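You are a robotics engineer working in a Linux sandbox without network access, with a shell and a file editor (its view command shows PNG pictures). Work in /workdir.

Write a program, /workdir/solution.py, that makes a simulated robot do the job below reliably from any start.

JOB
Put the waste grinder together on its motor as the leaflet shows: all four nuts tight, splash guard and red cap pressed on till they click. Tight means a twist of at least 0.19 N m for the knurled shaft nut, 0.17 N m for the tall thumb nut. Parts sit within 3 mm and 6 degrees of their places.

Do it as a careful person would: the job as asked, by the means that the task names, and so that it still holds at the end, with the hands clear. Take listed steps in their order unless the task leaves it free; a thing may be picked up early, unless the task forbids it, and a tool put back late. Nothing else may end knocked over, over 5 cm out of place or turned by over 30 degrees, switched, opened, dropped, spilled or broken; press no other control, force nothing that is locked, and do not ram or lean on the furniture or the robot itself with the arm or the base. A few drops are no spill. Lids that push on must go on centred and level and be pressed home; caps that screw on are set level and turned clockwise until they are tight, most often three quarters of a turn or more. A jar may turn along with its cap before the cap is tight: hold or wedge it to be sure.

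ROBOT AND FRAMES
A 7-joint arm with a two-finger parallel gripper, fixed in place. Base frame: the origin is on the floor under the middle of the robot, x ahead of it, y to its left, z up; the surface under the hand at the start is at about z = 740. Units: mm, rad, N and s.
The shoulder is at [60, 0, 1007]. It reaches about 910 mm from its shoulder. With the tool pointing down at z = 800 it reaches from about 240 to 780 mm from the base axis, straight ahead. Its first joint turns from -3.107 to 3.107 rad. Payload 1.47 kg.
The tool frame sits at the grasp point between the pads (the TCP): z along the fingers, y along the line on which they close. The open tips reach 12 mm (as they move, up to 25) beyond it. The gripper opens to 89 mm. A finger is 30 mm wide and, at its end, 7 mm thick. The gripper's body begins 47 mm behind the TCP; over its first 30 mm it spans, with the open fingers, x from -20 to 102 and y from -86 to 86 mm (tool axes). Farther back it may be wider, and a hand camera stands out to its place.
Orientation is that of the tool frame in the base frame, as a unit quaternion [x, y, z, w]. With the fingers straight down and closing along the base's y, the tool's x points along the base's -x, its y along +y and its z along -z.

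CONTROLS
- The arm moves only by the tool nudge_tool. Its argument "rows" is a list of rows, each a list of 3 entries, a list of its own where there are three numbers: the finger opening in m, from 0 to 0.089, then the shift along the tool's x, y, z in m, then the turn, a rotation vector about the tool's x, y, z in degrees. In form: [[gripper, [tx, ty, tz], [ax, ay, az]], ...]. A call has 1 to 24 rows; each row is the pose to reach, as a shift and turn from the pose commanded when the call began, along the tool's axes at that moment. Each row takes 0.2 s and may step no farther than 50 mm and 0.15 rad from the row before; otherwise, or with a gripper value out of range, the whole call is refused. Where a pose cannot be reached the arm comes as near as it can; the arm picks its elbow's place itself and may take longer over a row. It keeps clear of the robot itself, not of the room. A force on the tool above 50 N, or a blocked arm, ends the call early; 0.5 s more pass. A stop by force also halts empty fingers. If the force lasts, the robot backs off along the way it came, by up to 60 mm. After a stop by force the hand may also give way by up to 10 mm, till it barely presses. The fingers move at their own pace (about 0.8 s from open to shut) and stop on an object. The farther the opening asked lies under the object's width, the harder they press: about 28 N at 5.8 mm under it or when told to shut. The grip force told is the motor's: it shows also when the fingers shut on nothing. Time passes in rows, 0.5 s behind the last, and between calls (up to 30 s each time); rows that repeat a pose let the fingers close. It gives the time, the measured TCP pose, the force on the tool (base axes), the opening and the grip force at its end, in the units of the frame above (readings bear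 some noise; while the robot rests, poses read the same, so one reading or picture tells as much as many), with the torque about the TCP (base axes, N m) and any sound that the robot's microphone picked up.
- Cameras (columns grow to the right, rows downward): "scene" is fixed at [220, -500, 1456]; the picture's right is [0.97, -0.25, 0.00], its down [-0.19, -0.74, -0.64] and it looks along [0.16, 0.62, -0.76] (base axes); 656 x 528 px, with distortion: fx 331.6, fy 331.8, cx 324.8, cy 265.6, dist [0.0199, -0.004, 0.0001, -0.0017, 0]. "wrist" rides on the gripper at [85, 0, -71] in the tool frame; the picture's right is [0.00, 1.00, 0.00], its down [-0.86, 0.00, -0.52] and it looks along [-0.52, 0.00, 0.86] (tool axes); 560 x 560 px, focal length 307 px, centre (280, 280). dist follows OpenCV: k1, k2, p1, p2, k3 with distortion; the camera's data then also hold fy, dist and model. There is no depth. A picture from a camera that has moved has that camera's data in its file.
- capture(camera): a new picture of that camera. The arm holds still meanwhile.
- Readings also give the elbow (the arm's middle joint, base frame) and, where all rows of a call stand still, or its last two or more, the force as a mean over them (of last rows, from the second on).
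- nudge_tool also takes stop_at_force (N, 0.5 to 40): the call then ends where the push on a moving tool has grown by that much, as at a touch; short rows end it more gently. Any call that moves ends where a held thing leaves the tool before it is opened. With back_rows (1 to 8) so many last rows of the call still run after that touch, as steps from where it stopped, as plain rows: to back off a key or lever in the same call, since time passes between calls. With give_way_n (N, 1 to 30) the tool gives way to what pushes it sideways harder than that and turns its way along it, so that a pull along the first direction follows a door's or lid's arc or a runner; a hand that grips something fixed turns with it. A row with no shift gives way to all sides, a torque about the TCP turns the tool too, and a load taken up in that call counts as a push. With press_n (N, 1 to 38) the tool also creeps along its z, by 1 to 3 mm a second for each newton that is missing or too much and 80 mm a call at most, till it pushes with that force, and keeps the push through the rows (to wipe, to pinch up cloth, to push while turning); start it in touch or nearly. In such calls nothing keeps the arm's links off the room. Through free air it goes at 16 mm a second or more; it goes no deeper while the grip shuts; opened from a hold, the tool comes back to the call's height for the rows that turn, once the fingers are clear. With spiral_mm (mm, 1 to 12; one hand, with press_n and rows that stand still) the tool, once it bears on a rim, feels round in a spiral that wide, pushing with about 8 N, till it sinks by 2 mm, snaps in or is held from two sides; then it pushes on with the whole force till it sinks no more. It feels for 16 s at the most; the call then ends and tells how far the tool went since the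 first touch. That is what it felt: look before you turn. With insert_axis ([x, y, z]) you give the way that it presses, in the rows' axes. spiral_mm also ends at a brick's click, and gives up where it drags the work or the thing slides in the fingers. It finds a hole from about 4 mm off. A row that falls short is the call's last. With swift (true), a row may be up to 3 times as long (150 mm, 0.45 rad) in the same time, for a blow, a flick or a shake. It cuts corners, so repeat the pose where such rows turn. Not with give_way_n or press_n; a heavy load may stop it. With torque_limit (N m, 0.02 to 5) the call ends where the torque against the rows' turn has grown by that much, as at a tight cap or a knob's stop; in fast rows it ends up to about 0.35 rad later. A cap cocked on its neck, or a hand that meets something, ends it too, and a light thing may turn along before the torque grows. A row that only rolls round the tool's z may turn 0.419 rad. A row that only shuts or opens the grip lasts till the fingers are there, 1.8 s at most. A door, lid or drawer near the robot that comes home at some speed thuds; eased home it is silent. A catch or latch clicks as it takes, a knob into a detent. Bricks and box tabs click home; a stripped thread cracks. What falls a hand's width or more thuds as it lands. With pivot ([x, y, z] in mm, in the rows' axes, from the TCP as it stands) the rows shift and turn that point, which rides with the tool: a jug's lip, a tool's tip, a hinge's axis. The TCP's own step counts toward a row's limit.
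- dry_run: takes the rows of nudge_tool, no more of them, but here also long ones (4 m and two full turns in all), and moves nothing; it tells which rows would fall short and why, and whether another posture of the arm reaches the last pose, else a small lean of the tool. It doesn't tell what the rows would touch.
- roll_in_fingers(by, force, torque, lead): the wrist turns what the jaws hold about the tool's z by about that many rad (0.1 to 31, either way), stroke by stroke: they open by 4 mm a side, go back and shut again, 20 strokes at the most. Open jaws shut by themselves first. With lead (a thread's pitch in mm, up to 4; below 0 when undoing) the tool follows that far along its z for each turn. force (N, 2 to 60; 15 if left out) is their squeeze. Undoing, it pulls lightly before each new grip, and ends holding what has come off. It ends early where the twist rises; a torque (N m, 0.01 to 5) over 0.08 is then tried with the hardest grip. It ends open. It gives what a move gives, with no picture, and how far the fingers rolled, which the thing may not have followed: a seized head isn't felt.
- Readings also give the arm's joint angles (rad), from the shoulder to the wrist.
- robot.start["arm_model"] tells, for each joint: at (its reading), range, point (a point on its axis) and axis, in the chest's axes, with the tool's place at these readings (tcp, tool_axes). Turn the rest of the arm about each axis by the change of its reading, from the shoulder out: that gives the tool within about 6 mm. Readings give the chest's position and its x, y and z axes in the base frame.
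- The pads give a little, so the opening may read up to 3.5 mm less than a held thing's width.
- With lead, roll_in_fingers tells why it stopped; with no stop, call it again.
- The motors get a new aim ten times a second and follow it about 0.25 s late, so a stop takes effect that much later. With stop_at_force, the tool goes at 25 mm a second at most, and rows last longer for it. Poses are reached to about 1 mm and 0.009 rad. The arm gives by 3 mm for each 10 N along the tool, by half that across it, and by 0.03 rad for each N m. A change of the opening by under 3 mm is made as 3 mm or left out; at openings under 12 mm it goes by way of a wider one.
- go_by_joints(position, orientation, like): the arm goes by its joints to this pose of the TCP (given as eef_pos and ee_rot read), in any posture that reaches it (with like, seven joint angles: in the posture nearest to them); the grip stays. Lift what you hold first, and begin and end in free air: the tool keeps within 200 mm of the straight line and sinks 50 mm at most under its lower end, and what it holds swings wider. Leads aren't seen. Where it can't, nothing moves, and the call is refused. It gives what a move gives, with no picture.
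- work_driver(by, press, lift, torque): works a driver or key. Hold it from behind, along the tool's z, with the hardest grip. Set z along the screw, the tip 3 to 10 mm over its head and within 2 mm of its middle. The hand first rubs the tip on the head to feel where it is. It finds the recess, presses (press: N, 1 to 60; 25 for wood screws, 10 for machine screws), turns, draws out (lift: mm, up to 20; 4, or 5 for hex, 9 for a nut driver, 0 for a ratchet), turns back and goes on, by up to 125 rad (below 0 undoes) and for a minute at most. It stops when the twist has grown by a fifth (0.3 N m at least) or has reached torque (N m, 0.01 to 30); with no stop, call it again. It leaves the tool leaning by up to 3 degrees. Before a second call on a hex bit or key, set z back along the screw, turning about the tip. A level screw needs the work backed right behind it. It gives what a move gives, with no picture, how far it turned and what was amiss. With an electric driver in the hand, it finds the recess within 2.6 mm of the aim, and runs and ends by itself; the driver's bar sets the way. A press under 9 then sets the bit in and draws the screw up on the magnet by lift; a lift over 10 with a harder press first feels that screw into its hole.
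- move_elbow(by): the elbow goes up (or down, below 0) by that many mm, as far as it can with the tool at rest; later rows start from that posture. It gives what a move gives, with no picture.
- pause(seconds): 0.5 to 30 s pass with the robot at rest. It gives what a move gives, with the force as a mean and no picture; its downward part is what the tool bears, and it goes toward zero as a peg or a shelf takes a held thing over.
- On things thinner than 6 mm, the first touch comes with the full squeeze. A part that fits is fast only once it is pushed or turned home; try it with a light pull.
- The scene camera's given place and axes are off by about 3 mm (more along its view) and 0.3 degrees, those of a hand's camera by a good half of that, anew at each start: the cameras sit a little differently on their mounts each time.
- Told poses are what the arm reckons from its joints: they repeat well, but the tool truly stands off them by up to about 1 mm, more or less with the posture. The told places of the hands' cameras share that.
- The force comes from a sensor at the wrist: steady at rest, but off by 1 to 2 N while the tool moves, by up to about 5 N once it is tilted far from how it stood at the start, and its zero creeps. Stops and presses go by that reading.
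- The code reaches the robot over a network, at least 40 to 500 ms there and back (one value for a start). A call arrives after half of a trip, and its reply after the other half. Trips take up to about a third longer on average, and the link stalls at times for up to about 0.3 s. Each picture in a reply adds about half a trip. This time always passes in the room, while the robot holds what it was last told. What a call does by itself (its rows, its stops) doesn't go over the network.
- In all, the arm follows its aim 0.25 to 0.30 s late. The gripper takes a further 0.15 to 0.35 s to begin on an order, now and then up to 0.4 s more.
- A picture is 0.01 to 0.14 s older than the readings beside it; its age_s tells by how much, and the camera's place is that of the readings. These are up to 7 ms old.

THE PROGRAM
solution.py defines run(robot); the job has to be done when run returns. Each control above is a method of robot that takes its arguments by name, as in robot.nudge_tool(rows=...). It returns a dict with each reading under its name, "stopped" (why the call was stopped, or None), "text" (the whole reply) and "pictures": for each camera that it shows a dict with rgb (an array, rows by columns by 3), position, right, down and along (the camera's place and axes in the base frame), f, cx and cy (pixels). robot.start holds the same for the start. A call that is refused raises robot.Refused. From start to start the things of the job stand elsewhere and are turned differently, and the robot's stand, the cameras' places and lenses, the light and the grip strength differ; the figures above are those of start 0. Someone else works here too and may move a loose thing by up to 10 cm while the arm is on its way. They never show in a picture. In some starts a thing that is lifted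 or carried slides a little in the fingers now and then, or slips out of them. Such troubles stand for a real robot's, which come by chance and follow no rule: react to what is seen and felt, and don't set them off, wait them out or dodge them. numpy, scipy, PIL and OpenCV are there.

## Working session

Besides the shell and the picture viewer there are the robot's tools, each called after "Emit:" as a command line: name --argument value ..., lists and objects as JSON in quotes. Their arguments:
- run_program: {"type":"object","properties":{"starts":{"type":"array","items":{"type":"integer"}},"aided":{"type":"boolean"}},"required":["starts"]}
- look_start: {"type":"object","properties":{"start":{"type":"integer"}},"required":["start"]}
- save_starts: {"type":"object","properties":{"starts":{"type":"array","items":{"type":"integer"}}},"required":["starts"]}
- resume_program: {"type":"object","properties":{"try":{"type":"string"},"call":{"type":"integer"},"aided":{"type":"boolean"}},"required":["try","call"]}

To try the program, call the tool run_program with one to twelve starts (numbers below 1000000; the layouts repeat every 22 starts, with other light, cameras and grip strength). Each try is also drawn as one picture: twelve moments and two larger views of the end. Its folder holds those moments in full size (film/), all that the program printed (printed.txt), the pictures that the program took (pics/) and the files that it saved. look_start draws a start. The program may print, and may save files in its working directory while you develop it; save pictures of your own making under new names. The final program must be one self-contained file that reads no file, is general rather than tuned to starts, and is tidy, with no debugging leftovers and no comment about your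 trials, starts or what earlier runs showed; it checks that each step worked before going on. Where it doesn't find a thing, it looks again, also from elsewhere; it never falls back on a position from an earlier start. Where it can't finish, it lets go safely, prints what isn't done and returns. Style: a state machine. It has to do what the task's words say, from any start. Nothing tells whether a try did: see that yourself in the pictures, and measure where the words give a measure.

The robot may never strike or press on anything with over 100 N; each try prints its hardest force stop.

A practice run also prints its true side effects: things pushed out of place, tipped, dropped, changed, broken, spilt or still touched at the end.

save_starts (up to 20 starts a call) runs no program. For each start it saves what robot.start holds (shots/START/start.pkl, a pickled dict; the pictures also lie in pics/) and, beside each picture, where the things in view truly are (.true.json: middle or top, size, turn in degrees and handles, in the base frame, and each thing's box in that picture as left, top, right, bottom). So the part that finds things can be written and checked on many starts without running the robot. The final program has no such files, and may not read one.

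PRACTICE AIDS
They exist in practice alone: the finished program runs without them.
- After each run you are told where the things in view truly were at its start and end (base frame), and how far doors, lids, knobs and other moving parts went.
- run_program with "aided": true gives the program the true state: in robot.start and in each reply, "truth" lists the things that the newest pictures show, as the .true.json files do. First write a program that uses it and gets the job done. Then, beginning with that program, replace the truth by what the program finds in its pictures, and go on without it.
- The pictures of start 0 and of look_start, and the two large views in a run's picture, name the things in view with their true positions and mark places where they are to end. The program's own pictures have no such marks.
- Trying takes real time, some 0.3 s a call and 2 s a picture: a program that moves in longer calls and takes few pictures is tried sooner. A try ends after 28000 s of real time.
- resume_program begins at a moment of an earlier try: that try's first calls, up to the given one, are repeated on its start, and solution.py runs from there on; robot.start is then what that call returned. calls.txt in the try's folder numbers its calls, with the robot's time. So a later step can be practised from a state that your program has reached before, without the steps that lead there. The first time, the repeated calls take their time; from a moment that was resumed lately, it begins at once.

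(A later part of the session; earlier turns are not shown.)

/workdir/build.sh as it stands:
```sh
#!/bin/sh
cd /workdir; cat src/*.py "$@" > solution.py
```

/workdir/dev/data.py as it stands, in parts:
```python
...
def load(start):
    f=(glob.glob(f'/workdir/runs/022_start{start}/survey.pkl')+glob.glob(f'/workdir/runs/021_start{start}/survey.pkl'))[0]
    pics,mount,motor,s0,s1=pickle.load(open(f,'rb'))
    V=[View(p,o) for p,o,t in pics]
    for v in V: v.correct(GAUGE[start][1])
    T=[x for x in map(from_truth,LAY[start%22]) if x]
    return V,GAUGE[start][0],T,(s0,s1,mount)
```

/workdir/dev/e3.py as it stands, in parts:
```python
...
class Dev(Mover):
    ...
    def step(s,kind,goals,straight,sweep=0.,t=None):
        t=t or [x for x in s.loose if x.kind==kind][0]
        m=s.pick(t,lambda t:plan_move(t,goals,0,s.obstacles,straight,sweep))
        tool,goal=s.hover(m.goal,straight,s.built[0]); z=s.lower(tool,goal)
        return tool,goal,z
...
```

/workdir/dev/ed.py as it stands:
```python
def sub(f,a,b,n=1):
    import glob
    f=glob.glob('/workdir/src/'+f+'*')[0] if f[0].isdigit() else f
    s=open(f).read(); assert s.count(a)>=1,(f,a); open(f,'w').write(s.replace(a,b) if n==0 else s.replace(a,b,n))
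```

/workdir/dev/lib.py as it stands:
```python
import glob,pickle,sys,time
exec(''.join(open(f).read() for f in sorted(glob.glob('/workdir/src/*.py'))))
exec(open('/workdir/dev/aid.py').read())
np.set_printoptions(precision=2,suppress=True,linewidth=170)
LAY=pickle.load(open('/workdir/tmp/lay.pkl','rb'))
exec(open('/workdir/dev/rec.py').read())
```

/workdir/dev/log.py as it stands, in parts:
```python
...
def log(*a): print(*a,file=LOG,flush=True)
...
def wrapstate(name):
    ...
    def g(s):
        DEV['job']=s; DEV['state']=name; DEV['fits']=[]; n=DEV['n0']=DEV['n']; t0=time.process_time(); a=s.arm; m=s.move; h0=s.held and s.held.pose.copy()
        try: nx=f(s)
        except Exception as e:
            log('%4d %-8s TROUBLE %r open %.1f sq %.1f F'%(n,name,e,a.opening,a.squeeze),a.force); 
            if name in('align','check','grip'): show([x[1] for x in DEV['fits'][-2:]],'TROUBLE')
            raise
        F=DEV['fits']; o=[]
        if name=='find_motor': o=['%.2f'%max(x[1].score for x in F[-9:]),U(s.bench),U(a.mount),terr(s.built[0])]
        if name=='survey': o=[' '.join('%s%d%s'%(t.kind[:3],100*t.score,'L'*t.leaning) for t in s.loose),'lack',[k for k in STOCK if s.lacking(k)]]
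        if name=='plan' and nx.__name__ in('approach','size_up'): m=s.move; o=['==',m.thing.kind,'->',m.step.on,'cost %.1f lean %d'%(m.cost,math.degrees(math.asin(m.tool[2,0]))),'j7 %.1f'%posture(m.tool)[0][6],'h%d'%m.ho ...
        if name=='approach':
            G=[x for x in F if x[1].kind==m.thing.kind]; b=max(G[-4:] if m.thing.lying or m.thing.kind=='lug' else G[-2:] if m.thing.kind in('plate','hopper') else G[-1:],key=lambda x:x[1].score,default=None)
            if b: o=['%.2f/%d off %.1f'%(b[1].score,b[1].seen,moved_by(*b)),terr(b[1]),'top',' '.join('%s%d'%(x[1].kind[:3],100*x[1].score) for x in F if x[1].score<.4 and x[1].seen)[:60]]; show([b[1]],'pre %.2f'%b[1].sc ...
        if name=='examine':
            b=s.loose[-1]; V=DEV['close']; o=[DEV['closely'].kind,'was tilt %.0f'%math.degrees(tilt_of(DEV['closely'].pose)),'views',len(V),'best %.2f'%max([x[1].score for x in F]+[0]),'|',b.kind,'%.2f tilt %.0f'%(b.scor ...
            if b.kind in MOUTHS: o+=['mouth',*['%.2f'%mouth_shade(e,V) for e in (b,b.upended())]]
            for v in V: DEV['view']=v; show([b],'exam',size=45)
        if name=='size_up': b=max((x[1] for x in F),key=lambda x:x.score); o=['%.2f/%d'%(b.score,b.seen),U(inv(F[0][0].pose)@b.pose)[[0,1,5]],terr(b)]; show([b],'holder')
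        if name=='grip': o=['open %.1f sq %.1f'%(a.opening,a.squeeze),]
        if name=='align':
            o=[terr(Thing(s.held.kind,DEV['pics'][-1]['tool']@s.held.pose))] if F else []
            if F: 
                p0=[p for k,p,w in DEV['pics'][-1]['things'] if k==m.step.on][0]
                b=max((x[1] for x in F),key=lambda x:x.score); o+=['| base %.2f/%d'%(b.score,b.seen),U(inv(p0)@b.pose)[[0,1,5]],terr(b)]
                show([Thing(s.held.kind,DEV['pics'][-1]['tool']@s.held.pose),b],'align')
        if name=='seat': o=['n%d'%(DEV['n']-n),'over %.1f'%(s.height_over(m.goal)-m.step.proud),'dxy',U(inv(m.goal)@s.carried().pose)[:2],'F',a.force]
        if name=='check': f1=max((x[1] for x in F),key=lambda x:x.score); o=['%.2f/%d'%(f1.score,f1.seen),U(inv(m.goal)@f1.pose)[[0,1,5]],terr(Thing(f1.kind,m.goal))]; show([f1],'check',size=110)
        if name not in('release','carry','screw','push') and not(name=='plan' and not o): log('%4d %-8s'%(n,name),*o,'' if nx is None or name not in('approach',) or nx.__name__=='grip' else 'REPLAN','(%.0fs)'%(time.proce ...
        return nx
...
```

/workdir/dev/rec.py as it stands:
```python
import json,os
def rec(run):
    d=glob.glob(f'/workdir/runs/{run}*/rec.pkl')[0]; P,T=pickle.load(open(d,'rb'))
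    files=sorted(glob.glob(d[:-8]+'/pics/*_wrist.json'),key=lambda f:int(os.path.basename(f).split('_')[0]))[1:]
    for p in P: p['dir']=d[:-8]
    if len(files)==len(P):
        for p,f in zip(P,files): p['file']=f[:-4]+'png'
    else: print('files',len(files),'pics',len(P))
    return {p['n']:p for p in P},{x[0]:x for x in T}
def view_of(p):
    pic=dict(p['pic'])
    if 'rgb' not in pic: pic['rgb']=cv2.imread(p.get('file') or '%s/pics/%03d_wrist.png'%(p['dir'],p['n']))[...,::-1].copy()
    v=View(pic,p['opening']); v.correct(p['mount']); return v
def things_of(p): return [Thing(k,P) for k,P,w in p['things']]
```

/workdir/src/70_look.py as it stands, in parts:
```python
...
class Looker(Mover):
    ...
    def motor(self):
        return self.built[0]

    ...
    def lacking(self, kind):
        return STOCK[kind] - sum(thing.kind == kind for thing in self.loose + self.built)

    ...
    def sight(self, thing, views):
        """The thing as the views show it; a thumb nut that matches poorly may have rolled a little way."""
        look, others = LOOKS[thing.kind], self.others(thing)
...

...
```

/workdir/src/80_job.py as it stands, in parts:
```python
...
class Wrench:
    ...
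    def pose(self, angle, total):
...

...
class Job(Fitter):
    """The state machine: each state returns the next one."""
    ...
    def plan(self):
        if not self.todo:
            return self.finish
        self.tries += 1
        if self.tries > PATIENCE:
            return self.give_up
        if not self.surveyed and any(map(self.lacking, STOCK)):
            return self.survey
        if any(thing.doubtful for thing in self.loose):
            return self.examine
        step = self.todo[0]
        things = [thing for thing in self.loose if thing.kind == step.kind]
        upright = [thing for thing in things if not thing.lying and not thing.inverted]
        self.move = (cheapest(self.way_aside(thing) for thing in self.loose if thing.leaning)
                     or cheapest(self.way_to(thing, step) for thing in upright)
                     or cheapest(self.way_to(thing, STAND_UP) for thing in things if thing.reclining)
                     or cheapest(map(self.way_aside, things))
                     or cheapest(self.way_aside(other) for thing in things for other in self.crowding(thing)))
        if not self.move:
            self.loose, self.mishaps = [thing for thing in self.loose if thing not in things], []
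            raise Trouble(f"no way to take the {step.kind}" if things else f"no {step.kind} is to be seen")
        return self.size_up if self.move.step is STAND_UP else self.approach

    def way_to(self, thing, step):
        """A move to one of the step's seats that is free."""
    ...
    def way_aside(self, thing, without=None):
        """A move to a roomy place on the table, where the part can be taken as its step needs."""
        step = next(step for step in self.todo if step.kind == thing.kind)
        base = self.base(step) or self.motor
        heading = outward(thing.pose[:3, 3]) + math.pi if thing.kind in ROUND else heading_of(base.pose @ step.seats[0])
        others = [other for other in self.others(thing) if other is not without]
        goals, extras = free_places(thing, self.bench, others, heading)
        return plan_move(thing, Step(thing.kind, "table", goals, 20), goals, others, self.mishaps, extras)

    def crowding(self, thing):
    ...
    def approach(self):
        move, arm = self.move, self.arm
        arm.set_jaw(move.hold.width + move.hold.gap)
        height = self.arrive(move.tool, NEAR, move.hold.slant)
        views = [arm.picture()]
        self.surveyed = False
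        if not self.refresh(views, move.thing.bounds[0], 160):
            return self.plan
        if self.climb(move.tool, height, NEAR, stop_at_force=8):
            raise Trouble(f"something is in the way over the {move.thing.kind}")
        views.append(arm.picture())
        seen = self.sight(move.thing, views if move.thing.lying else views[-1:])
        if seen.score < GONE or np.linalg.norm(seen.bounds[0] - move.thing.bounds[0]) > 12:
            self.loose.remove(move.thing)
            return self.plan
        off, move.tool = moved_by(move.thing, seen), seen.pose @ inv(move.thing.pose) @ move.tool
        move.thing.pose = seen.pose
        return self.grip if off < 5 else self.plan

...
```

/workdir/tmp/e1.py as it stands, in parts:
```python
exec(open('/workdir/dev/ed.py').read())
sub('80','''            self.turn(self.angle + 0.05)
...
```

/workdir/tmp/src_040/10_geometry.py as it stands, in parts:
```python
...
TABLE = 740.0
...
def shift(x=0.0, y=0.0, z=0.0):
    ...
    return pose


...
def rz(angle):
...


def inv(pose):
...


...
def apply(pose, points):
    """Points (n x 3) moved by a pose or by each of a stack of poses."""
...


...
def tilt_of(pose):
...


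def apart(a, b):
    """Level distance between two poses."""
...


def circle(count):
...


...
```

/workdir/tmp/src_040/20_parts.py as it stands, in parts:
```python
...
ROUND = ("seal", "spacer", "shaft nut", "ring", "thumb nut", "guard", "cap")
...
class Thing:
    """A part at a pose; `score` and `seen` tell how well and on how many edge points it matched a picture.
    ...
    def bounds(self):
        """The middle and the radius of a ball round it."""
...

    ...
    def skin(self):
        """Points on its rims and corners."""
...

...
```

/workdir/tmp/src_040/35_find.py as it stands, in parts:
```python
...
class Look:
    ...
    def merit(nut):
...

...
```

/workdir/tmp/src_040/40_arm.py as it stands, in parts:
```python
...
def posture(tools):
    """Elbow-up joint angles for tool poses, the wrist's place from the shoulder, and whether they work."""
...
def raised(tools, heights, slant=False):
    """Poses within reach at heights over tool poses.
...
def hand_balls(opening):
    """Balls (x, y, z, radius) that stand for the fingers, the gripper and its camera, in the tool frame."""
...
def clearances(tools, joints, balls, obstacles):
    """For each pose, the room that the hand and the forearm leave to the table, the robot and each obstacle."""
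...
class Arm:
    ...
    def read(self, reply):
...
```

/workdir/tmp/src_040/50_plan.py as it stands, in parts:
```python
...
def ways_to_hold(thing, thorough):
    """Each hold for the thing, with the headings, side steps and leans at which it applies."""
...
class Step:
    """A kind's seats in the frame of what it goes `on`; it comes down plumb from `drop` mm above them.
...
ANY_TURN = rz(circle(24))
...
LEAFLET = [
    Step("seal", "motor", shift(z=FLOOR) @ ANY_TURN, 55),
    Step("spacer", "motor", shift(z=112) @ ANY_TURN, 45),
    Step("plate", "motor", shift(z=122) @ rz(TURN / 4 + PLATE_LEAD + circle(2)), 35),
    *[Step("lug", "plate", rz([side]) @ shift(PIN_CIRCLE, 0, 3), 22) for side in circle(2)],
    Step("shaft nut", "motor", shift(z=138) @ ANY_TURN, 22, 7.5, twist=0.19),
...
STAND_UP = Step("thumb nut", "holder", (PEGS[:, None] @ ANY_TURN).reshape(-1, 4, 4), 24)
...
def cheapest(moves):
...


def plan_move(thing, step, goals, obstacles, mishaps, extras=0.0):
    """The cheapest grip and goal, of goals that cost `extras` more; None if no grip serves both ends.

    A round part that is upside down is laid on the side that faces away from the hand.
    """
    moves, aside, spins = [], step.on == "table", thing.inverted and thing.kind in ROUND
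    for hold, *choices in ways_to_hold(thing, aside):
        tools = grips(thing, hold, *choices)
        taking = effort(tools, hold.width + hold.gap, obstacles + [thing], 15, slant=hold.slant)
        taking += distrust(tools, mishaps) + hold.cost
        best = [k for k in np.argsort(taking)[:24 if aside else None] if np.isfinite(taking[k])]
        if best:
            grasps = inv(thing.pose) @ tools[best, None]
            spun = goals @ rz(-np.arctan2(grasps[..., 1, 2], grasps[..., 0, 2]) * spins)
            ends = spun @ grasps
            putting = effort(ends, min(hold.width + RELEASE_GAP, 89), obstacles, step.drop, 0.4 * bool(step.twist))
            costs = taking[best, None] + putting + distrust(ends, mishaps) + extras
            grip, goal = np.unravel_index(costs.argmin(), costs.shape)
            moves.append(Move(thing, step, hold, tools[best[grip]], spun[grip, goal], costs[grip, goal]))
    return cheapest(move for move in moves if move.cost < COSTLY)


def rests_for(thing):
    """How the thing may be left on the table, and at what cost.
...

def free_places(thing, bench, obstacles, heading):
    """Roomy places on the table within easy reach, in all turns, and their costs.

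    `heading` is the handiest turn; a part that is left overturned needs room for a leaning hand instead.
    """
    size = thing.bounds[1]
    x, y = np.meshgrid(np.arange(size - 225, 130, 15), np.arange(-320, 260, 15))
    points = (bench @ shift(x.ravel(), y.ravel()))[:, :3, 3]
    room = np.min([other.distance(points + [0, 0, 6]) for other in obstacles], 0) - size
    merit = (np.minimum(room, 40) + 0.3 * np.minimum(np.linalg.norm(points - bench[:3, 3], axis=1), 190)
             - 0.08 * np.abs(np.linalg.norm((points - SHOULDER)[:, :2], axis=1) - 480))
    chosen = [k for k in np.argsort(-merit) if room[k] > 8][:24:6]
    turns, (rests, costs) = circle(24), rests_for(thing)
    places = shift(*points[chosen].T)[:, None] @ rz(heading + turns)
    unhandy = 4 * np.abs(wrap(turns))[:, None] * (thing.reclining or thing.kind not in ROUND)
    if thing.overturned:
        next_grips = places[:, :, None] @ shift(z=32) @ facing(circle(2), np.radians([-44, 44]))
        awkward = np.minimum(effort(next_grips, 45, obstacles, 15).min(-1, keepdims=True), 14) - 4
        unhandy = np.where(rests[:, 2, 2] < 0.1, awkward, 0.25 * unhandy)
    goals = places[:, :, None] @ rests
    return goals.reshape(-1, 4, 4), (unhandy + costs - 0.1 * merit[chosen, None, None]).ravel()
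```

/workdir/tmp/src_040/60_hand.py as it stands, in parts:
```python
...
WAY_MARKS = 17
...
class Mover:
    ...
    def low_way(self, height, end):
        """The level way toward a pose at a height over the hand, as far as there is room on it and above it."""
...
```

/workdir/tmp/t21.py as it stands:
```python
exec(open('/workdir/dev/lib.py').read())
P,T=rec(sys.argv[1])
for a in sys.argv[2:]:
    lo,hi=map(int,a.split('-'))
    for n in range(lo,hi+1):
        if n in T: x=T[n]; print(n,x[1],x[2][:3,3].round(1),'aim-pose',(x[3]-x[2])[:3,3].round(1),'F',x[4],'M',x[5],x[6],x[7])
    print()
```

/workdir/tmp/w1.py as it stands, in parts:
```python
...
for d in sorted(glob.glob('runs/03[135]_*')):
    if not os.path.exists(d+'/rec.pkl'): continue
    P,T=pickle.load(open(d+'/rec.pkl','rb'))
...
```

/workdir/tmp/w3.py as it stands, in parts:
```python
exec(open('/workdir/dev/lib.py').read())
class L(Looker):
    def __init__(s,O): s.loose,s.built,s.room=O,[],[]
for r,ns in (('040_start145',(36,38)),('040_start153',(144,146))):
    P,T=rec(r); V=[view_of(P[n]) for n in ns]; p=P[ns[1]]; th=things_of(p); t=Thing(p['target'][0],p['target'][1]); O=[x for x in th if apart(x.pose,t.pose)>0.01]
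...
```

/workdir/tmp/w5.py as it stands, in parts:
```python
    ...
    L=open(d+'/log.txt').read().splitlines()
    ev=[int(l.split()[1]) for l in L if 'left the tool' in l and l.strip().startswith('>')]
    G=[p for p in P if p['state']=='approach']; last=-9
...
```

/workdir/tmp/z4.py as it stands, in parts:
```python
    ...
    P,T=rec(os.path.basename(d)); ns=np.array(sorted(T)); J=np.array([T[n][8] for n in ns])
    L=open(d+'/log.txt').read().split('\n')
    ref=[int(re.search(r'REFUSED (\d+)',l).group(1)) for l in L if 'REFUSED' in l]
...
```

View /workdir/tmp/a.png

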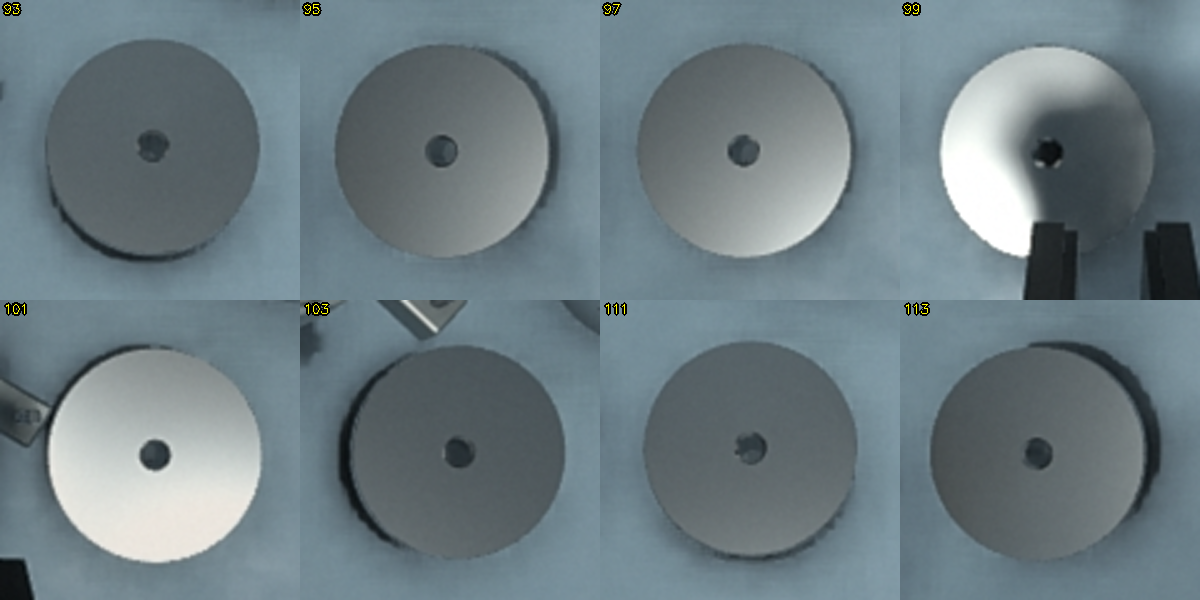

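```bash
cd /workdir && cat > tmp/u8.py <<'E'
exec(open('/workdir/dev/lib.py').read())
import re,os
rows=[]
for d in sorted(glob.glob('runs/0[234]*_start*')):
    if not os.path.exists(d+'/rec.pkl') or not os.path.exists(d+'/log.txt') or int(d[5:8])<29 or int(d[5:8]) in(30,32,34,38,39,41,42): continue
    P,T=pickle.load(open(d+'/rec.pkl','rb')); T={x[0]:x for x in T}
    L=open(d+'/log.txt').read().splitlines()
    ev=[int(l.split()[1]) for l in L if 'left the tool' in l and l.strip().startswith('>')]
    G=[p for p in P if p['state']=='approach']; last=-9
    for n in ev:
        g=[p for p in G if p['n']<n][-1]; x=T[n]; kind=g['target'][0]
        if kind in('guard','cap') and x[2][2,3]>900 and n-g['n']>8 or n-last<3: continue
        last=n
        B=inv([q for k,q,w in g['things'] if k=='room'][0]); t=Thing(kind,g['target'][1])
        grip=T[min(k for k in T if k>g['n']+2)][2]; at=Thing(kind,x[2]@inv(grip)@t.pose)
        old=[q for k,q,w in g['things'] if k==kind and w=='loose' and apart(q,t.pose)>1]
        nx=[p for p in P if p['n']>n and p['state'] in('approach','examine','size_up')][:1]
        new=[Thing(k,q) for p in nx for k,q,w in p['things'] if k==kind and w=='loose' and all(apart(q,o)>6 for o in old)]
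        b=lambda t:apply(B,t.bounds[0][None])[0][:2]
        rows.append((kind,g['target'][3],'%s %4d from %s at %s h %3.0f tilt %3.0f -> %s'%(d[5:8]+d[14:],n,b(t).round(),b(at).round(),at.skin[:,2].min()-TABLE,math.degrees(tilt_of(at.pose)),' '.join('%s d%.0f t%.0f'%((b(e)-b(at)).round(),np.linalg.norm(b(e)-b(at)),math.degrees(tilt_of(e.pose))) for e in new) or 'LOST')))
for r in sorted(rows): print('%-9s %-6s'%r[:2],re.sub(r'\. ?|(?<=\[) +','',r[2].replace('. ',', ').replace('.]',']')).replace('  ',' '))
E
python tmp/u8.py
```

```text
cap       hopper 02959 878 from [-166, 311] at [-73, 202] h 118 tilt  8 -> [-18, 26] d32 t0
cap       hopper 033100 799 from [-59, 174] at [-54, 153] h 233 tilt  0 -> [-38, -37] d53 t180
cap       hopper 036143 838 from [-194,  77] at [-163,  68] h 123 tilt  0 -> [7, 2] d8 t0
cap       table  033100 828 from [-92, 115] at [-93, 106] h 30 tilt 157 -> [-64, -12] d65 t180
cap       table  033100 1051 from [-36, -255] at [-35, -264] h 30 tilt 169 -> [-53, -10] d54 t0
guard     hopper 036143 773 from [-167, 257] at [-95, 192] h 151 tilt  0 -> [17, -22] d28 t0
hopper    motor  02955 345 from [83, 230] at [72, 162] h 127 tilt 11 -> [-5, -19] d20 t0
hopper    motor  02959 328 from [67, 203] at [67, 203] h 30 tilt  0 -> [2, 2] d3 t0
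hopper    motor  037132 368 from [50, 202] at [50, 162] h 30 tilt  0 -> [11, -3] d12 t0
lug       plate  02947 288 from [4, -210] at [18, -129] h 131 tilt  6 -> [20, -45] d49 t0
lug       plate  02961 105 from [-158,  65] at [-143,  64] h 70 tilt  0 -> [13, 11] d17 t0
lug       plate  03161 169 from [0, -39] at [1, -40] h 178 tilt  0 -> [38, -248] d251 t0
lug       plate  035119 304 from [1, -40] at [1, -40] h 179 tilt  0 -> LOST
lug       plate  036121 109 from [-184, -361] at [-183, -361] h 50 tilt  0 -> [19, 17] d25 t0
lug       plate  037132 136 from [-70, -193] at [-52, -169] h 178 tilt  0 -> [-83, -8] d84 t0
lug       plate  040153 197 from [-14, -223] at [4, -133] h 132 tilt  0 -> [-3, 12] d13 t0
lug       plate  043164 104 from [-148,  58] at [-115,  52] h 178 tilt  0 -> [29, 9] d31 t0
lug       table  02947 257 from [-123,  48] at [-10, -167] h 181 tilt  4 -> [14, -43] d45 t0
lug       table  03187 129 from [-108, -33] at [-108, -34] h 75 tilt  0 -> [-0, -3] d3 t0
lug       table  03187 159 from [-109, -37] at [-53, -128] h 180 tilt  9 -> [29, -24] d38 t0
lug       table  036130 129 from [-107,  -7] at [-165, 184] h 30 tilt  0 -> [-1, 3] d3 t0
plate     motor  02947  85 from [-50, -206] at [-49, -206] h 31 tilt  0 -> [1, -1] d1 t0
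plate     motor  02957 132 from [-47, -210] at [-47, -210] h 30 tilt  0 -> [0, 0] d0 t0
plate     motor  03171 102 from [5, -204] at [5, -205] h 30 tilt  0 -> [2, 0] d2 t0
plate     motor  03367 138 from [-29, -189] at [-21, -166] h 165 tilt  0 -> [-0, 4] d4 t0
plate     motor  043165  90 from [-65, -231] at [-15, -124] h 179 tilt  0 -> LOST
ring      motor  02950 292 from [114, -278] at [110, -205] h 71 tilt  0 -> [8, -16] d18 t0
ring      motor  02950 325 from [118, -221] at [0, -2] h 183 tilt  0 -> LOST
ring      motor  02961 292 from [98, -241] at [79, -131] h 72 tilt  1 -> [0, -7] d7 t0
ring      motor  036135 272 from [114, -228] at [114, -228] h 69 tilt  0 -> [1, 3] d3 t0
ring      table  036137 254 from [146, -313] at [147, -313] h 30 tilt  0 -> [-1, -3] d4 t0
ring      table  036137 284 from [145, -317] at [80, -297] h 31 tilt 18 -> [16, -18] d24 t0
seal      motor  02955  44 from [-158, -18] at [-132, -14] h 173 tilt  0 -> [1, -1] d2 t0
seal      motor  037134  50 from [-175, -44] at [-1, 1] h 122 tilt  0 -> [-1, -1] d1 t0
seal      motor  037134  78 from [-1, -0] at [-1, -1] h 179 tilt  0 -> [-0, 1] d1 t0
shaft nut motor  03147 187 from [127, -116] at [127, -117] h 70 tilt  0 -> [-6, -4] d7 t0
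shaft nut motor  03367 231 from [-132, -51] at [-110, -46] h 71 tilt  0 -> [-46, 23] d52 t0
shaft nut motor  03367 485 from [-154, -23] at [-153, -23] h 41 tilt  0 -> [-11,  6] d12 t0
shaft nut motor  040153 277 from [-203, 108] at [-120,  86] h 178 tilt  0 -> [-4, 18] d19 t0
spacer    motor  037134 130 from [-161, -100] at [-101, -77] h 142 tilt  0 -> [3, 12] d12 t0
spacer    motor  037142  87 from [-78, 186] at [-78, 187] h 30 tilt  0 -> [-16, 10] d19 t0
thumb nut holder 03166 446 from [-133,  -4] at [-133,  -3] h 93 tilt 82 -> [-2, 25] d25 t82
thumb nut holder 03167 494 from [-72, -329] at [-93, -335] h 46 tilt 74 -> LOST
thumb nut holder 03176 446 from [-79, -342] at [-79, -342] h 50 tilt 82 -> [2, 13] d13 t82
thumb nut holder 03394 282 from [-128, 116] at [-128, 116] h 139 tilt 82 -> [21, 36] d42 t82
thumb nut holder 03399 309 from [-165, 132] at [-151,  68] h 31 tilt 79 -> [-15, 39] d42 t82
thumb nut holder 035111 337 from [-175,  51] at [-167,  7] h 216 tilt 78 -> [46, -35] d57 t82
thumb nut holder 035118 507 from [-190,  -3] at [-190,  -3] h 173 tilt 82 -> LOST
thumb nut holder 036121 410 from [-164, 132] at [-126,  54] h 144 tilt 80 -> [-18, -124] d125 t82
thumb nut holder 036141 435 from [148, -185] at [-139, -257] h 44 tilt 29 -> [47, 89] d101 t82
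thumb nut holder 037122 536 from [-129, 108] at [-129, 108] h 116 tilt 82 -> [1, -30] d30 t82
thumb nut holder 037122 587 from [-29, -203] at [-29, -203] h 30 tilt 82 -> [21, 6] d22 t82
thumb nut holder 037125 513 from [-60, 253] at [-60, 253] h 49 tilt 82 -> [-32, 10] d34 t82
thumb nut holder 037142 682 from [-75, 222] at [-59, 154] h 51 tilt 81 -> [-37, -59] d70 t82
thumb nut holder 040145 597 from [27, -349] at [-15, -280] h 49 tilt 88 -> [-17, -104] d105 t82
thumb nut holder 040152 549 from [-8, -176] at [-18, -172] h 47 tilt 84 -> [49, 56] d75 t82
thumb nut holder 040152 601 from [-120, 160] at [-120, 161] h 30 tilt 82 -> [-6, -3] d7 t82
thumb nut holder 040154 336 from [-162, -343] at [-180, -366] h 50 tilt 74 -> [-10, 19] d21 t82
thumb nut holder 043156 551 from [-162, -326] at [-186, -319] h 48 tilt 42 -> LOST
thumb nut motor  02959 521 from [-179, -156] at [-179, -157] h 59 tilt  0 -> [-2, 2] d3 t0
thumb nut motor  03147 387 from [-163, -268] at [31, -120] h 226 tilt  0 -> LOST
thumb nut motor  03187 503 from [-164, -266] at [-64, -147] h 227 tilt  0 -> LOST
thumb nut motor  033100 487 from [-167, -264] at [-77, -163] h 39 tilt  0 -> [-17, -24] d29 t0
thumb nut motor  03399 547 from [-164, -225] at [-23, 81] h 137 tilt  3 -> [-2, -1] d2 t0
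thumb nut motor  03399 579 from [-25, 80] at [-68, 62] h 263 tilt  4 -> LOST
thumb nut motor  037142 740 from [-165, -182] at [-81, -134] h 38 tilt  0 -> [-20, -15] d25 t0
thumb nut motor  040144 340 from [-164, -267] at [22, -134] h 217 tilt  0 -> [-3, 1] d4 t0
thumb nut motor  043181 491 from [-164, -180] at [-164, -180] h 59 tilt  0 -> LOST
thumb nut table  03167 542 from [10, -369] at [14, -297] h 30 tilt 80 -> LOST
thumb nut table  043164 636 from [-129, -35] at [-61, 206] h 71 tilt 82 -> [-123,  26] d125 t82
```

```bash
cd /workdir && cp -r src tmp/src_043
cat > tmp/e2.py <<'E'
exec(open('/workdir/dev/ed.py').read())
sub('50','''def plan_move(thing, step, goals, obstacles, mishaps, extras=0.0):
''','''def plan_move(thing, step, goals, obstacles, mishaps, extras=0.0, thorough=False):
''')
sub('50','''    moves, aside, spins = [], step.on == "table", thing.inverted and thing.kind in ROUND
    for hold, *choices in ways_to_hold(thing, aside):''','''    moves, spins = [], thing.inverted and thing.kind in ROUND
    for hold, *choices in ways_to_hold(thing, thorough):''')
sub('50','[:24 if aside else None]','[:24 if thorough else None]')
sub('50','''def free_places(thing, bench, obstacles, heading):
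    """Roomy places on the table within easy reach, in all turns, and their costs.

    `heading` is the handiest turn; a part that is left overturned needs room for a leaning hand instead.
    """
    size = thing.bounds[1]
    x, y = np.meshgrid(np.arange(size - 225, 130, 15), np.arange(-320, 260, 15))
    points = (bench @ shift(x.ravel(), y.ravel()))[:, :3, 3]
''','''def free_spots(thing, bench, obstacles):
    """Roomy spots on the table within easy reach, and their costs; a thumb nut may roll, so it keeps off the edge."""
    middle, size = thing.bounds
    x, y = (each.ravel() for each in np.meshgrid(np.arange(size - 225, 130, 15), np.arange(-320, 260, 15)))
    points = (bench @ shift(x, y))[:, :3, 3]
''')
sub('50','''    chosen = [k for k in np.argsort(-merit) if room[k] > 8][:24:6]
    turns, (rests, costs) = circle(24), rests_for(thing)
    places = shift(*points[chosen].T)[:, None] @ rz(heading + turns)
''','''    if thing.kind == "thumb nut":
        merit -= 0.4 * np.maximum(-80 - x, 0) + 0.08 * np.linalg.norm(points - middle, axis=1)
    chosen = [k for k in np.argsort(-merit) if room[k] > 8][:24:6]
    return shift(*points[chosen].T), -0.1 * merit[chosen]


def free_places(thing, bench, obstacles, heading):
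    """The poses in which the thing may be left at the free spots, and their costs.

    `heading` is the handiest turn; a part that is left overturned needs room for a leaning hand instead.
    """
    (spots, spot_costs), (rests, rest_costs), turns = free_spots(thing, bench, obstacles), rests_for(thing), circle(24)
    places = spots[:, None] @ rz(heading + turns)
''')
sub('50','(unhandy + costs - 0.1 * merit[chosen, None, None]).ravel()','(unhandy + rest_costs + spot_costs[:, None, None]).ravel()')
sub('80','''        return plan_move(thing, Step(thing.kind, "table", goals, 20), goals, others, self.mishaps, extras)
''','''        return plan_move(thing, Step(thing.kind, "table", goals, 20), goals, others, self.mishaps, extras, True)

    def way_up(self, thing):
        """A move that stands a lying thumb nut on its end, farther from the table's edge than the holder is."""
        others = self.others(thing)
        spots, costs = free_spots(thing, self.bench, others)
        goals, extras = (spots[:, None] @ ANY_TURN).reshape(-1, 4, 4), np.repeat(costs, len(ANY_TURN))
        return plan_move(thing, Step(thing.kind, "table", goals, 20), goals, others, self.mishaps, extras)
''')
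sub('80','''        upright = [thing for thing in things if not thing.lying and not thing.inverted]
''','''        upright = [thing for thing in things if not thing.lying and not thing.inverted]
        reclining = [thing for thing in things if thing.reclining]
''')
sub('80','''                     or cheapest(self.way_to(thing, STAND_UP) for thing in things if thing.reclining)
''','''                     or cheapest(self.way_up(thing) for thing in reclining if len(self.mishaps) < 3)
                     or cheapest(self.way_to(thing, STAND_UP) for thing in reclining)
''')
E
python tmp/e2.py; awk 'length>120{print FILENAME": "FNR}' src/*
cat > tmp/w4.py <<'E'
# offline: stand-up plans for the thumb nuts, from the recorded state before the first thumb nut
exec(open('/workdir/dev/lib.py').read())
class A: pass
def job(p):
    j=Job.__new__(Job); j.loose,j.built,j.room=([Thing(k,q) for k,q,w in p['things'] if w==x] for x in('loose','built','room'))
    j.bench=j.room[0].pose; j.mishaps=[]; j.held=None; j.slant=False; j.todo=LEAFLET[8:]; j.arm=A(); return j
def lowness(j,m):
    j.arm.aim=j.arm.pose=m.tool; j.arm.opening=m.hold.width; j.held=Thing('thumb nut',inv(m.tool)@m.thing.pose); j.loose.remove(m.thing)
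    tool=m.goal@inv(j.held.pose); ways={low:j.low_way(low,raised(tool,m.step.drop)) for low in(30,50,70)}
    low=max(ways,key=lambda low:len(ways[low])-low/25+9*(len(ways[low])==WAY_MARKS)); w=ways[low]
    xs=apply(inv(j.bench),(np.array([m.tool,*w])@j.held.pose@shift(z=27))[:,:3,3])[:,0]; j.held=None
    return 'low%d/%d x%.0f..%.0f'%(low,len(w),xs.min(),xs[-1])
seen=set()
for d in sorted(glob.glob('runs/04[03]_*')+glob.glob('runs/03[67]_*'))[::-1]:
    lay=int(d[14:])%22
    if lay in seen or lay%2!=int(sys.argv[1]): continue
    P,T=pickle.load(open(d+'/rec.pkl','rb'))
    p=[p for p in P if p['state']=='size_up']
    if not p: continue
    seen.add(lay); j=job(p[0]); o=[]; t0=time.process_time(); B=inv(j.bench); b=lambda q:'(%.0f,%.0f)'%tuple((B@q)[:2,3])
    for k in range(3):
        N=[t for t in j.loose if t.reclining]
        m=cheapest(map(j.way_up,N)) or cheapest(j.way_to(t,STAND_UP) for t in N)
        if not m: o.append('NONE'); break
        end=m.goal@inv(m.thing.pose)@m.tool
        s='%s>%s%s c%.0f l%d,%d '%(b(m.thing.pose@shift(z=27)),b(m.goal),'H'*(m.step is STAND_UP),m.cost,180-math.degrees(tilt_of(m.tool)),180-math.degrees(tilt_of(end)))+lowness(j,m)
        up=Thing('thumb nut',m.goal); j.loose.append(up); m2=j.way_to(up,LEAFLET[8+k]); j.loose.remove(up)
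        o.append(s+('' if m2 else ' NO STUD')); j.built.append(Thing('thumb nut',j.motor.pose@LEAFLET[8+k].seats[0]))
    print(lay,' | '.join(o),'%.0fs'%(time.process_time()-t0),flush=True)
E
(OMP_NUM_THREADS=1 python tmp/w4.py 0 > tmp/o0.txt & OMP_NUM_THREADS=1 python tmp/w4.py 1 > tmp/o1.txt; wait); sort -n tmp/o0.txt tmp/o1.txt
```

```text
0 (-162,-349)>(-70,-320) c-1 l30,52 low70/17 x-162..-70 | (-131,2)>(20,-200) c0 l29,51 low30/1 x-131..-131 | (-218,48)>(-55,-185) c1 l8,74 low30/1 x-218..-218 18s
1 (-68,-333)>(-70,-305) c1 l16,66 low30/17 x-140..-70 | (-170,48)>(-70,-170) c1 l30,52 low30/4 x-170..-125 | NONE 6s
2 (-5,-158)>(-70,-185) c-1 l38,43 low50/17 x-70..-70 | (-164,-332)>(-70,-275) c0 l38,44 low30/17 x-164..-70 | (-137,39)>(-70,-185) c0 l30,52 low30/2 x-137..-115 16s
3 (-151,-354)>(-70,-320) c-1 l30,52 low70/17 x-151..-70 | (-234,-352)>(-70,-320) c-0 l30,52 low50/17 x-234..-70 | (-166,-83)>(-10,-200) c0 l30,51 low30/1 x-166..-166 25s
4 (112,-156)>(35,-185) c-0 l8,73 low30/17 x35..35 | (-144,40)>(35,-185) c0 l30,51 low50/2 x-144..-122 | (-14,-314)>(-10,-320) c2 l16,74 low30/17 x-21..-10 14s
5 (-220,-73)>(-70,-185) c1 l23,58 low50/17 x-220..-70 | (-124,-99)>(-70,-185) c2 l8,74 low30/0 x-124..-124 | (-183,-321)>(-70,-275) c3 l30,52 low50/17 x-183..-70 12s
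6 (-133,113)>(-70,145) c1 l37,44 low50/17 x-133..-70 | (-213,-230)>(-70,-185) c2 l32,51 low50/17 x-213..-70 | (-99,-18)>(-70,-185) c3 l40,43 low30/1 x-99..-99 10s
7 (-165,-329)>(35,-305) c-0 l22,59 low30/17 x-165..35 | (-138,26)>(20,-200) c0 l30,52 low30/1 x-138..-138 | (-109,-214)>(-55,-185) c2 l29,52 low50/17 x-109..-55 18s
8 (-153,-324)>(-70,-320) c-1 l8,74 low30/17 x-153..-70 | (-195,-6)>(-70,175) c1 l8,74 low30/1 x-195..-195 | NONE 10s
9 (-198,54)>(-70,-155) c1 l8,74 low30/1 x-198..-198 | (-74,-344)>(-70,-320) c2 l21,65 low30/17 x-88..-70 | (144,-190)>(-55,-185) c2 l21,65 low30/17 x-57..-55 10s
10 (-84,-337)>(-70,-320) c0 l16,66 low30/17 x-107..-70 | (-198,-122)>(-70,-185) c2 l32,51 low50/17 x-198..-70 | NONE 8s
11 (-201,-117)>(-70,-185) c1 l30,52 low50/17 x-201..-70 | (-160,129)>(-70,175) c1 l30,51 low30/17 x-160..-70 | (-106,-338)>(-70,-320) c2 l16,66 low30/17 x-164..-70 10s
12 (-110,-72)>(-40,-185) c-1 l38,43 low30/3 x-110..-91 | (-168,21)>(-40,-185) c4 l32,52 low30/1 x-168..-168 | (-136,108)>(-25,-185) c14 l16,74 low30/0 x-136..-136 11s
13 (-123,-226)>(-70,-245) c1 l40,43 low30/17 x-123..-70 | (-198,-92)>(-70,-215) c2 l32,52 low50/17 x-198..-70 | (27,-343)>(-173,-271)H c11 l14,82 low50/17 x-173..-173 11s
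14 (-231,-176)>(-70,-185) c-0 l30,52 low50/17 x-231..-70 | (-134,-75)>(-70,-185) c1 l21,66 low30/17 x-134..-70 | NONE 10s
15 (-55,203)>(-25,220) c-1 l30,51 low50/6 x-55..-18 | (-158,-339)>(-55,-245) c1 l7,74 low30/17 x-182..-55 | NONE 6s
16 (-82,-154)>(-70,-185) c-1 l30,52 low30/17 x-89..-70 | (-108,-103)>(-70,-185) c3 l16,74 low30/17 x-112..-70 | (-194,41)>(-70,-185) c3 l32,51 low30/2 x-194..-167 9s
17 (-50,-334)>(-40,-320) c-1 l29,52 low30/17 x-50..-40 | (-182,-346)>(-40,-320) c0 l30,51 low50/17 x-182..-40 | (-110,-238)>(-70,-230) c2 l23,59 low30/17 x-110..-70 16s
18 (-139,-105)>(-10,-200) c0 l30,52 low70/5 x-139..-95 | (-200,-61)>(35,-185) c0 l30,52 low30/3 x-200..-174 | (-119,-23)>(35,-185) c3 l32,52 low30/1 x-119..-119 19s
19 (-138,-37)>(-70,-215) c0 l38,44 low30/1 x-138..-138 | (-65,-324)>(-55,-260) c3 l16,74 low30/17 x-122..-55 | (-37,-122)>(-70,-185) c3 l26,58 low70/4 x-37..-21 9s
20 (-100,-173)>(-70,-245) c-1 l30,52 low30/17 x-100..-70 | (-2,-178)>(-55,-185) c2 l21,66 low30/17 x-55..-55 | (-168,35)>(-70,-170) c3 l32,52 low30/1 x-168..-168 11s
21 (1,-338)>(-25,-320) c0 l16,66 low30/17 x-39..-25 | (-161,-29)>(-10,-200) c2 l32,52 low70/3 x-161..-119 | (156,-48)>(5,-200) c6 l16,73 low30/0 x156..156 10s
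```

```bash
cd /workdir && sed -n 4,22p runs/043_start167/log.txt | cut -c1-170; echo; sed -n 4,12p runs/037_start123/log.txt | cut -c1-170; python tmp/t21.py 043_start167 36-41; grep -B7 -A12 "met something on" runs/043_start164/log.txt | cut -c1-170
```

```text
     motor 0.63 fits 85 [ 0. -0. -0.] 2s
  16 survey   hop62 pla66 rin44 gua61 hol49 thu62L thu58 sea76 cap58 sha68 spa69 lug59 lug57 thu60 lack []  (51s)
  52 plan     == thumb nut -> table cost 0.1 lean -4 j7 -0.8   (9s)
  52 approach 0.69/221 off 4.6  top thu36  
  58 grip     TROUBLE Trouble('the fingers met something by the thumb nut') open 41.6 sq 0.4 F [-0.5  0.3  1.4]
  60 recover   
     motor 0.57 fits 1 [ 0. -0. -0.] 1s
  60 survey   hop62 pla66 rin44 gua61 hol49 thu58 sea76 cap58 sha68 spa69 lug59 lug57 thu60 thu51 lack []  (9s)
  79 plan     == seal -> motor cost 6.0 lean 0 j7 0.1   
  79 approach 0.59/96 off 2.2  top lug36 lug39 thu34  
  84 grip     open 28.4 sq 9.4  
  92 align     | base 0.46/561 [ 0.3 -0.1  0.1]   
  94 seat     n2 over -0.7 dxy [0.2 0. ] F [0.3 0.6 1.3]  
  98 check    0.57/70 [-0.8 -0.5  0. ]   
  99 plan     == spacer -> motor cost 5.9 lean -7 j7 -0.9   
  99 approach 0.60/80 off 1.3  top thu31  
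 105 grip     open 21.1 sq 27.6  
 113 align     | base 0.51/643 [0.3 0.1 0.1]   
 115 seat     n1 over 0.0 dxy [0.2 0.1] F [-0.3  0.   0.8]  

  16 survey   hop57 pla59 rin46 gua64 hol55 thu61 thu60L thu59 sea68 cap52 sha65 spa60 lug56 lug52 lack []  (36s)
  34 plan     == thumb nut -> table cost -0.2 lean -8 j7 -0.7   (10s)
  34 approach 0.61/221 off 3.5  top thu39  
  39 grip     TROUBLE Trouble('the fingers met something by the thumb nut') open 41.2 sq 0.2 F [0.  0.8 1. ]
  41 recover   
     motor 0.48 fits 1 [-0.  0. -0.] 1s
  41 survey   hop57 pla59 rin46 gua64 hol55 thu61 thu59 sea68 cap52 sha65 spa60 lug56 lug52 thu60L lack []  (10s)
  60 plan     == thumb nut -> table cost -2.4 lean -8 j7 1.0   (11s)
  60 approach 0.60/202 off 5.5  top thu23 thu39 thu36  
36 95.9 [ 500.8   66.4 1025.5] aim-pose [-143.1  104.4    0.5] F [ 0.3  0.1 -0.2] M [-0.02  0.02 -0.01] 88.9 0.1
38 97.5 [ 458.3  105.  1026.2] aim-pose [ 42.3 -39.2  -0.2] F [ 0.1  0.3 -0.4] M [-0.02 -0.02 -0.02] 88.9 0.1
40 99.3 [ 461.6  210.2 1026.1] aim-pose [  -2.6 -105.9   -0.1] F [ 0.2 -0.1 -0.1] M [0.02 0.02 0.01] 88.9 0.2

 554 seat     n1 over 1.2 dxy [ 0.3 -0.6] F [0.2 0.4 0.6]  
      > 612 stopped in row 6: the torque grew by the amount asked; 
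     tighten 1.00 turns 6.08 range -1.4 1.4 Mz [ 0.   -0.03  0.14  0.15  0.18  0.28  0.32] F [ 2.7 -0.8 -0.2] maxF 4
 623 plan     == thumb nut -> table cost -3.5 lean -9 j7 2.2   (5s)
 623 approach 0.57/268 off 0.9  top   
 629 grip     open 24.4 sq 28.0  
      > 636 stopped in row 7: the held thing left the tool; 
 632 carry    TROUBLE Trouble('the thumb nut met something on its way down') open 0.0 sq 23.2 F [0.5 0.8 0.4]
 637 recover   
     motor 0.52 fits 1 [-0.  0.  0.] 1s
 638 survey   gua58 hol56 cap59 thu61 lack []  (7s)
 658 plan     == thumb nut -> holder cost 11.1 lean 38 j7 -2.7   
 658 size_up  0.61/220 [ 0. -0. -0.]   
 662 approach 0.61/195 off 10.1  top   
 669 grip     open 24.8 sq 28.0  
      > elbow 676 [ 0.7  -0.41] [ 0.7  -0.41]
      > 676 out of reach, approached as far as the arm can: row 1
 679 align     | base 0.55/240 [-1.4 -1.4  0.4]   
 681 seat     n1 over 1.1 dxy [-0.3 -0. ] F [0.3 0.5 1.2]  
 684 check    0.70/105 [-0.4  0.2 -0. ]   
```

```bash
cd /workdir && sed -n 12,20p runs/037_start123/log.txt | cut -c1-150; grep -h -A3 "thu[0-9]*L" runs/03[67]_*/log.txt runs/04[03]_*/log.txt | grep -v "survey\|^--" | cut -c1-100; cat > tmp/w5.py <<'E'
src=open('/workdir/tmp/w4.py').read(); exec(src[:src.index('seen=set()')])
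for r in ('040_start145','043_start167','037_start123'):
    P,T=rec(r); ns=[n for n,p in P.items() if p['state']=='approach'][:2]; p=P[ns[1]]; V=[view_of(P[n]) for n in ns]
    j=job(p); j.todo=list(LEAFLET); t=min(j.loose,key=lambda t:apart(t.pose,p['target'][1])); s=j.sight(t,V); t.pose=s.pose
    m=j.way_aside(t); x=m.tool
    print(r,m.hold,'cost %.1f'%m.cost,x[:3,3],'lean',180-math.degrees(tilt_of(x)),clearances(x,posture(x)[0],hand_balls(m.hold.width+m.hold.gap),j.others(t)).min())
E
python tmp/w5.py
```

```text
  60 approach 0.60/202 off 5.5  top thu23 thu39 thu36  
  66 grip     open 24.8 sq 28.4  
  76 align     
  77 seat     n1 over -3.1 dxy [ 3.1 -0.6] F [ 0.  -0.1  0.7]  
  80 check    0.54/99 [ 0.1  0.7 -0.1]   
  81 plan     == seal -> motor cost 6.1 lean 0 j7 2.0   
  81 approach 0.65/96 off 3.1  top   
  87 grip     open 27.6 sq 8.6  
  94 align     | base 0.58/586 [ 0.2 -0.1 -0. ]   
  34 plan     == thumb nut -> table cost -0.2 lean 27 j7 2.9   (5s)
  34 approach 0.73/235 off 5.4  top  REPLAN 
  39 plan     == thumb nut -> table cost 6.2 lean 58 j7 2.8   
  34 plan     == thumb nut -> table cost -0.2 lean -8 j7 -0.7   (10s)
  34 approach 0.61/221 off 3.5  top thu39  
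  39 grip     TROUBLE Trouble('the fingers met something by the thumb nut') open 41.2 sq 0.2 F [0.  
  60 plan     == thumb nut -> table cost -2.4 lean -8 j7 1.0   (11s)
  60 approach 0.60/202 off 5.5  top thu23 thu39 thu36  
  66 grip     open 24.8 sq 28.4  
  38 plan     == thumb nut -> table cost -2.2 lean 8 j7 -0.6   (6s)
  38 approach 0.69/260 off 2.3  top   
  44 grip     open 24.8 sq 27.9  
  34 plan     == thumb nut -> table cost 0.2 lean -6 j7 -0.8   (12s)
  34 approach 0.67/243 off 4.5  top   
  39 grip     TROUBLE Trouble('the fingers met something by the thumb nut') open 40.9 sq 0.2 F [-0.5
  44 plan     == thumb nut -> table cost -3.5 lean 8 j7 -0.6   (7s)
  44 approach 0.71/256 off 4.8  top  REPLAN 
  50 plan     == thumb nut -> table cost 15.1 lean 39 j7 2.9   
  34 plan     == thumb nut -> table cost -0.4 lean 16 j7 2.9   (6s)
  34 approach 0.63/266 off 2.8  top thu34  
  39 grip     open 24.8 sq 28.5  
  52 plan     == thumb nut -> table cost 0.1 lean -4 j7 -0.8   (9s)
  52 approach 0.69/221 off 4.6  top thu36  
  58 grip     TROUBLE Trouble('the fingers met something by the thumb nut') open 41.6 sq 0.4 F [-0.5
040_start145 Hold(width=25, level=46.8, bite=9.5, gap=16.0, aside=0.0, shut=0.0, roll=0.0, slant=False, lean=1.0, play=4.0, cost=0.0) cost 3.2 [411.43 119.32 774.43] lean 0.0 1.0347267932303672
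043_start167 Hold(width=25, level=46.8, bite=5, gap=11, aside=0.0, shut=0.0, roll=-0.26, slant=False, lean=1.0, play=4.0, cost=0.0) cost 2.6 [417.33 121.89 781.57] lean 17.63441618779399 4.807803739917828
037_start123 Hold(width=25, level=46.8, bite=5, gap=11, aside=0.0, shut=0.0, roll=-0.26, slant=False, lean=1.0, play=4.0, cost=0.0) cost 2.5 [418.42 121.3  782.95] lean 17.448343983239255 5.5987722870042385
```

```bash
cd /workdir && python - <<'E'
exec(open('/workdir/dev/ed.py').read())
sub('80','return self.grip if off < 5 else self.plan','return self.grip if off < (3 if seen.leaning else 5) else self.plan')
E
cat > dev/x8.py <<'E'

# ---- dev: only stand the thumb nuts up on the table
def plan(s):
    s.tries+=1
    if s.tries>7: return s.finish
    if not s.surveyed and s.lacking('thumb nut'): return s.survey
    s.move=cheapest(s.way_up(t) for t in s.loose if t.reclining and not t.leaning)
    return s.approach if s.move else s.finish
Job.plan=plan
E
./build.sh dev/aid.py dev/x8.py dev/log.py
```

```text
(no output)
```

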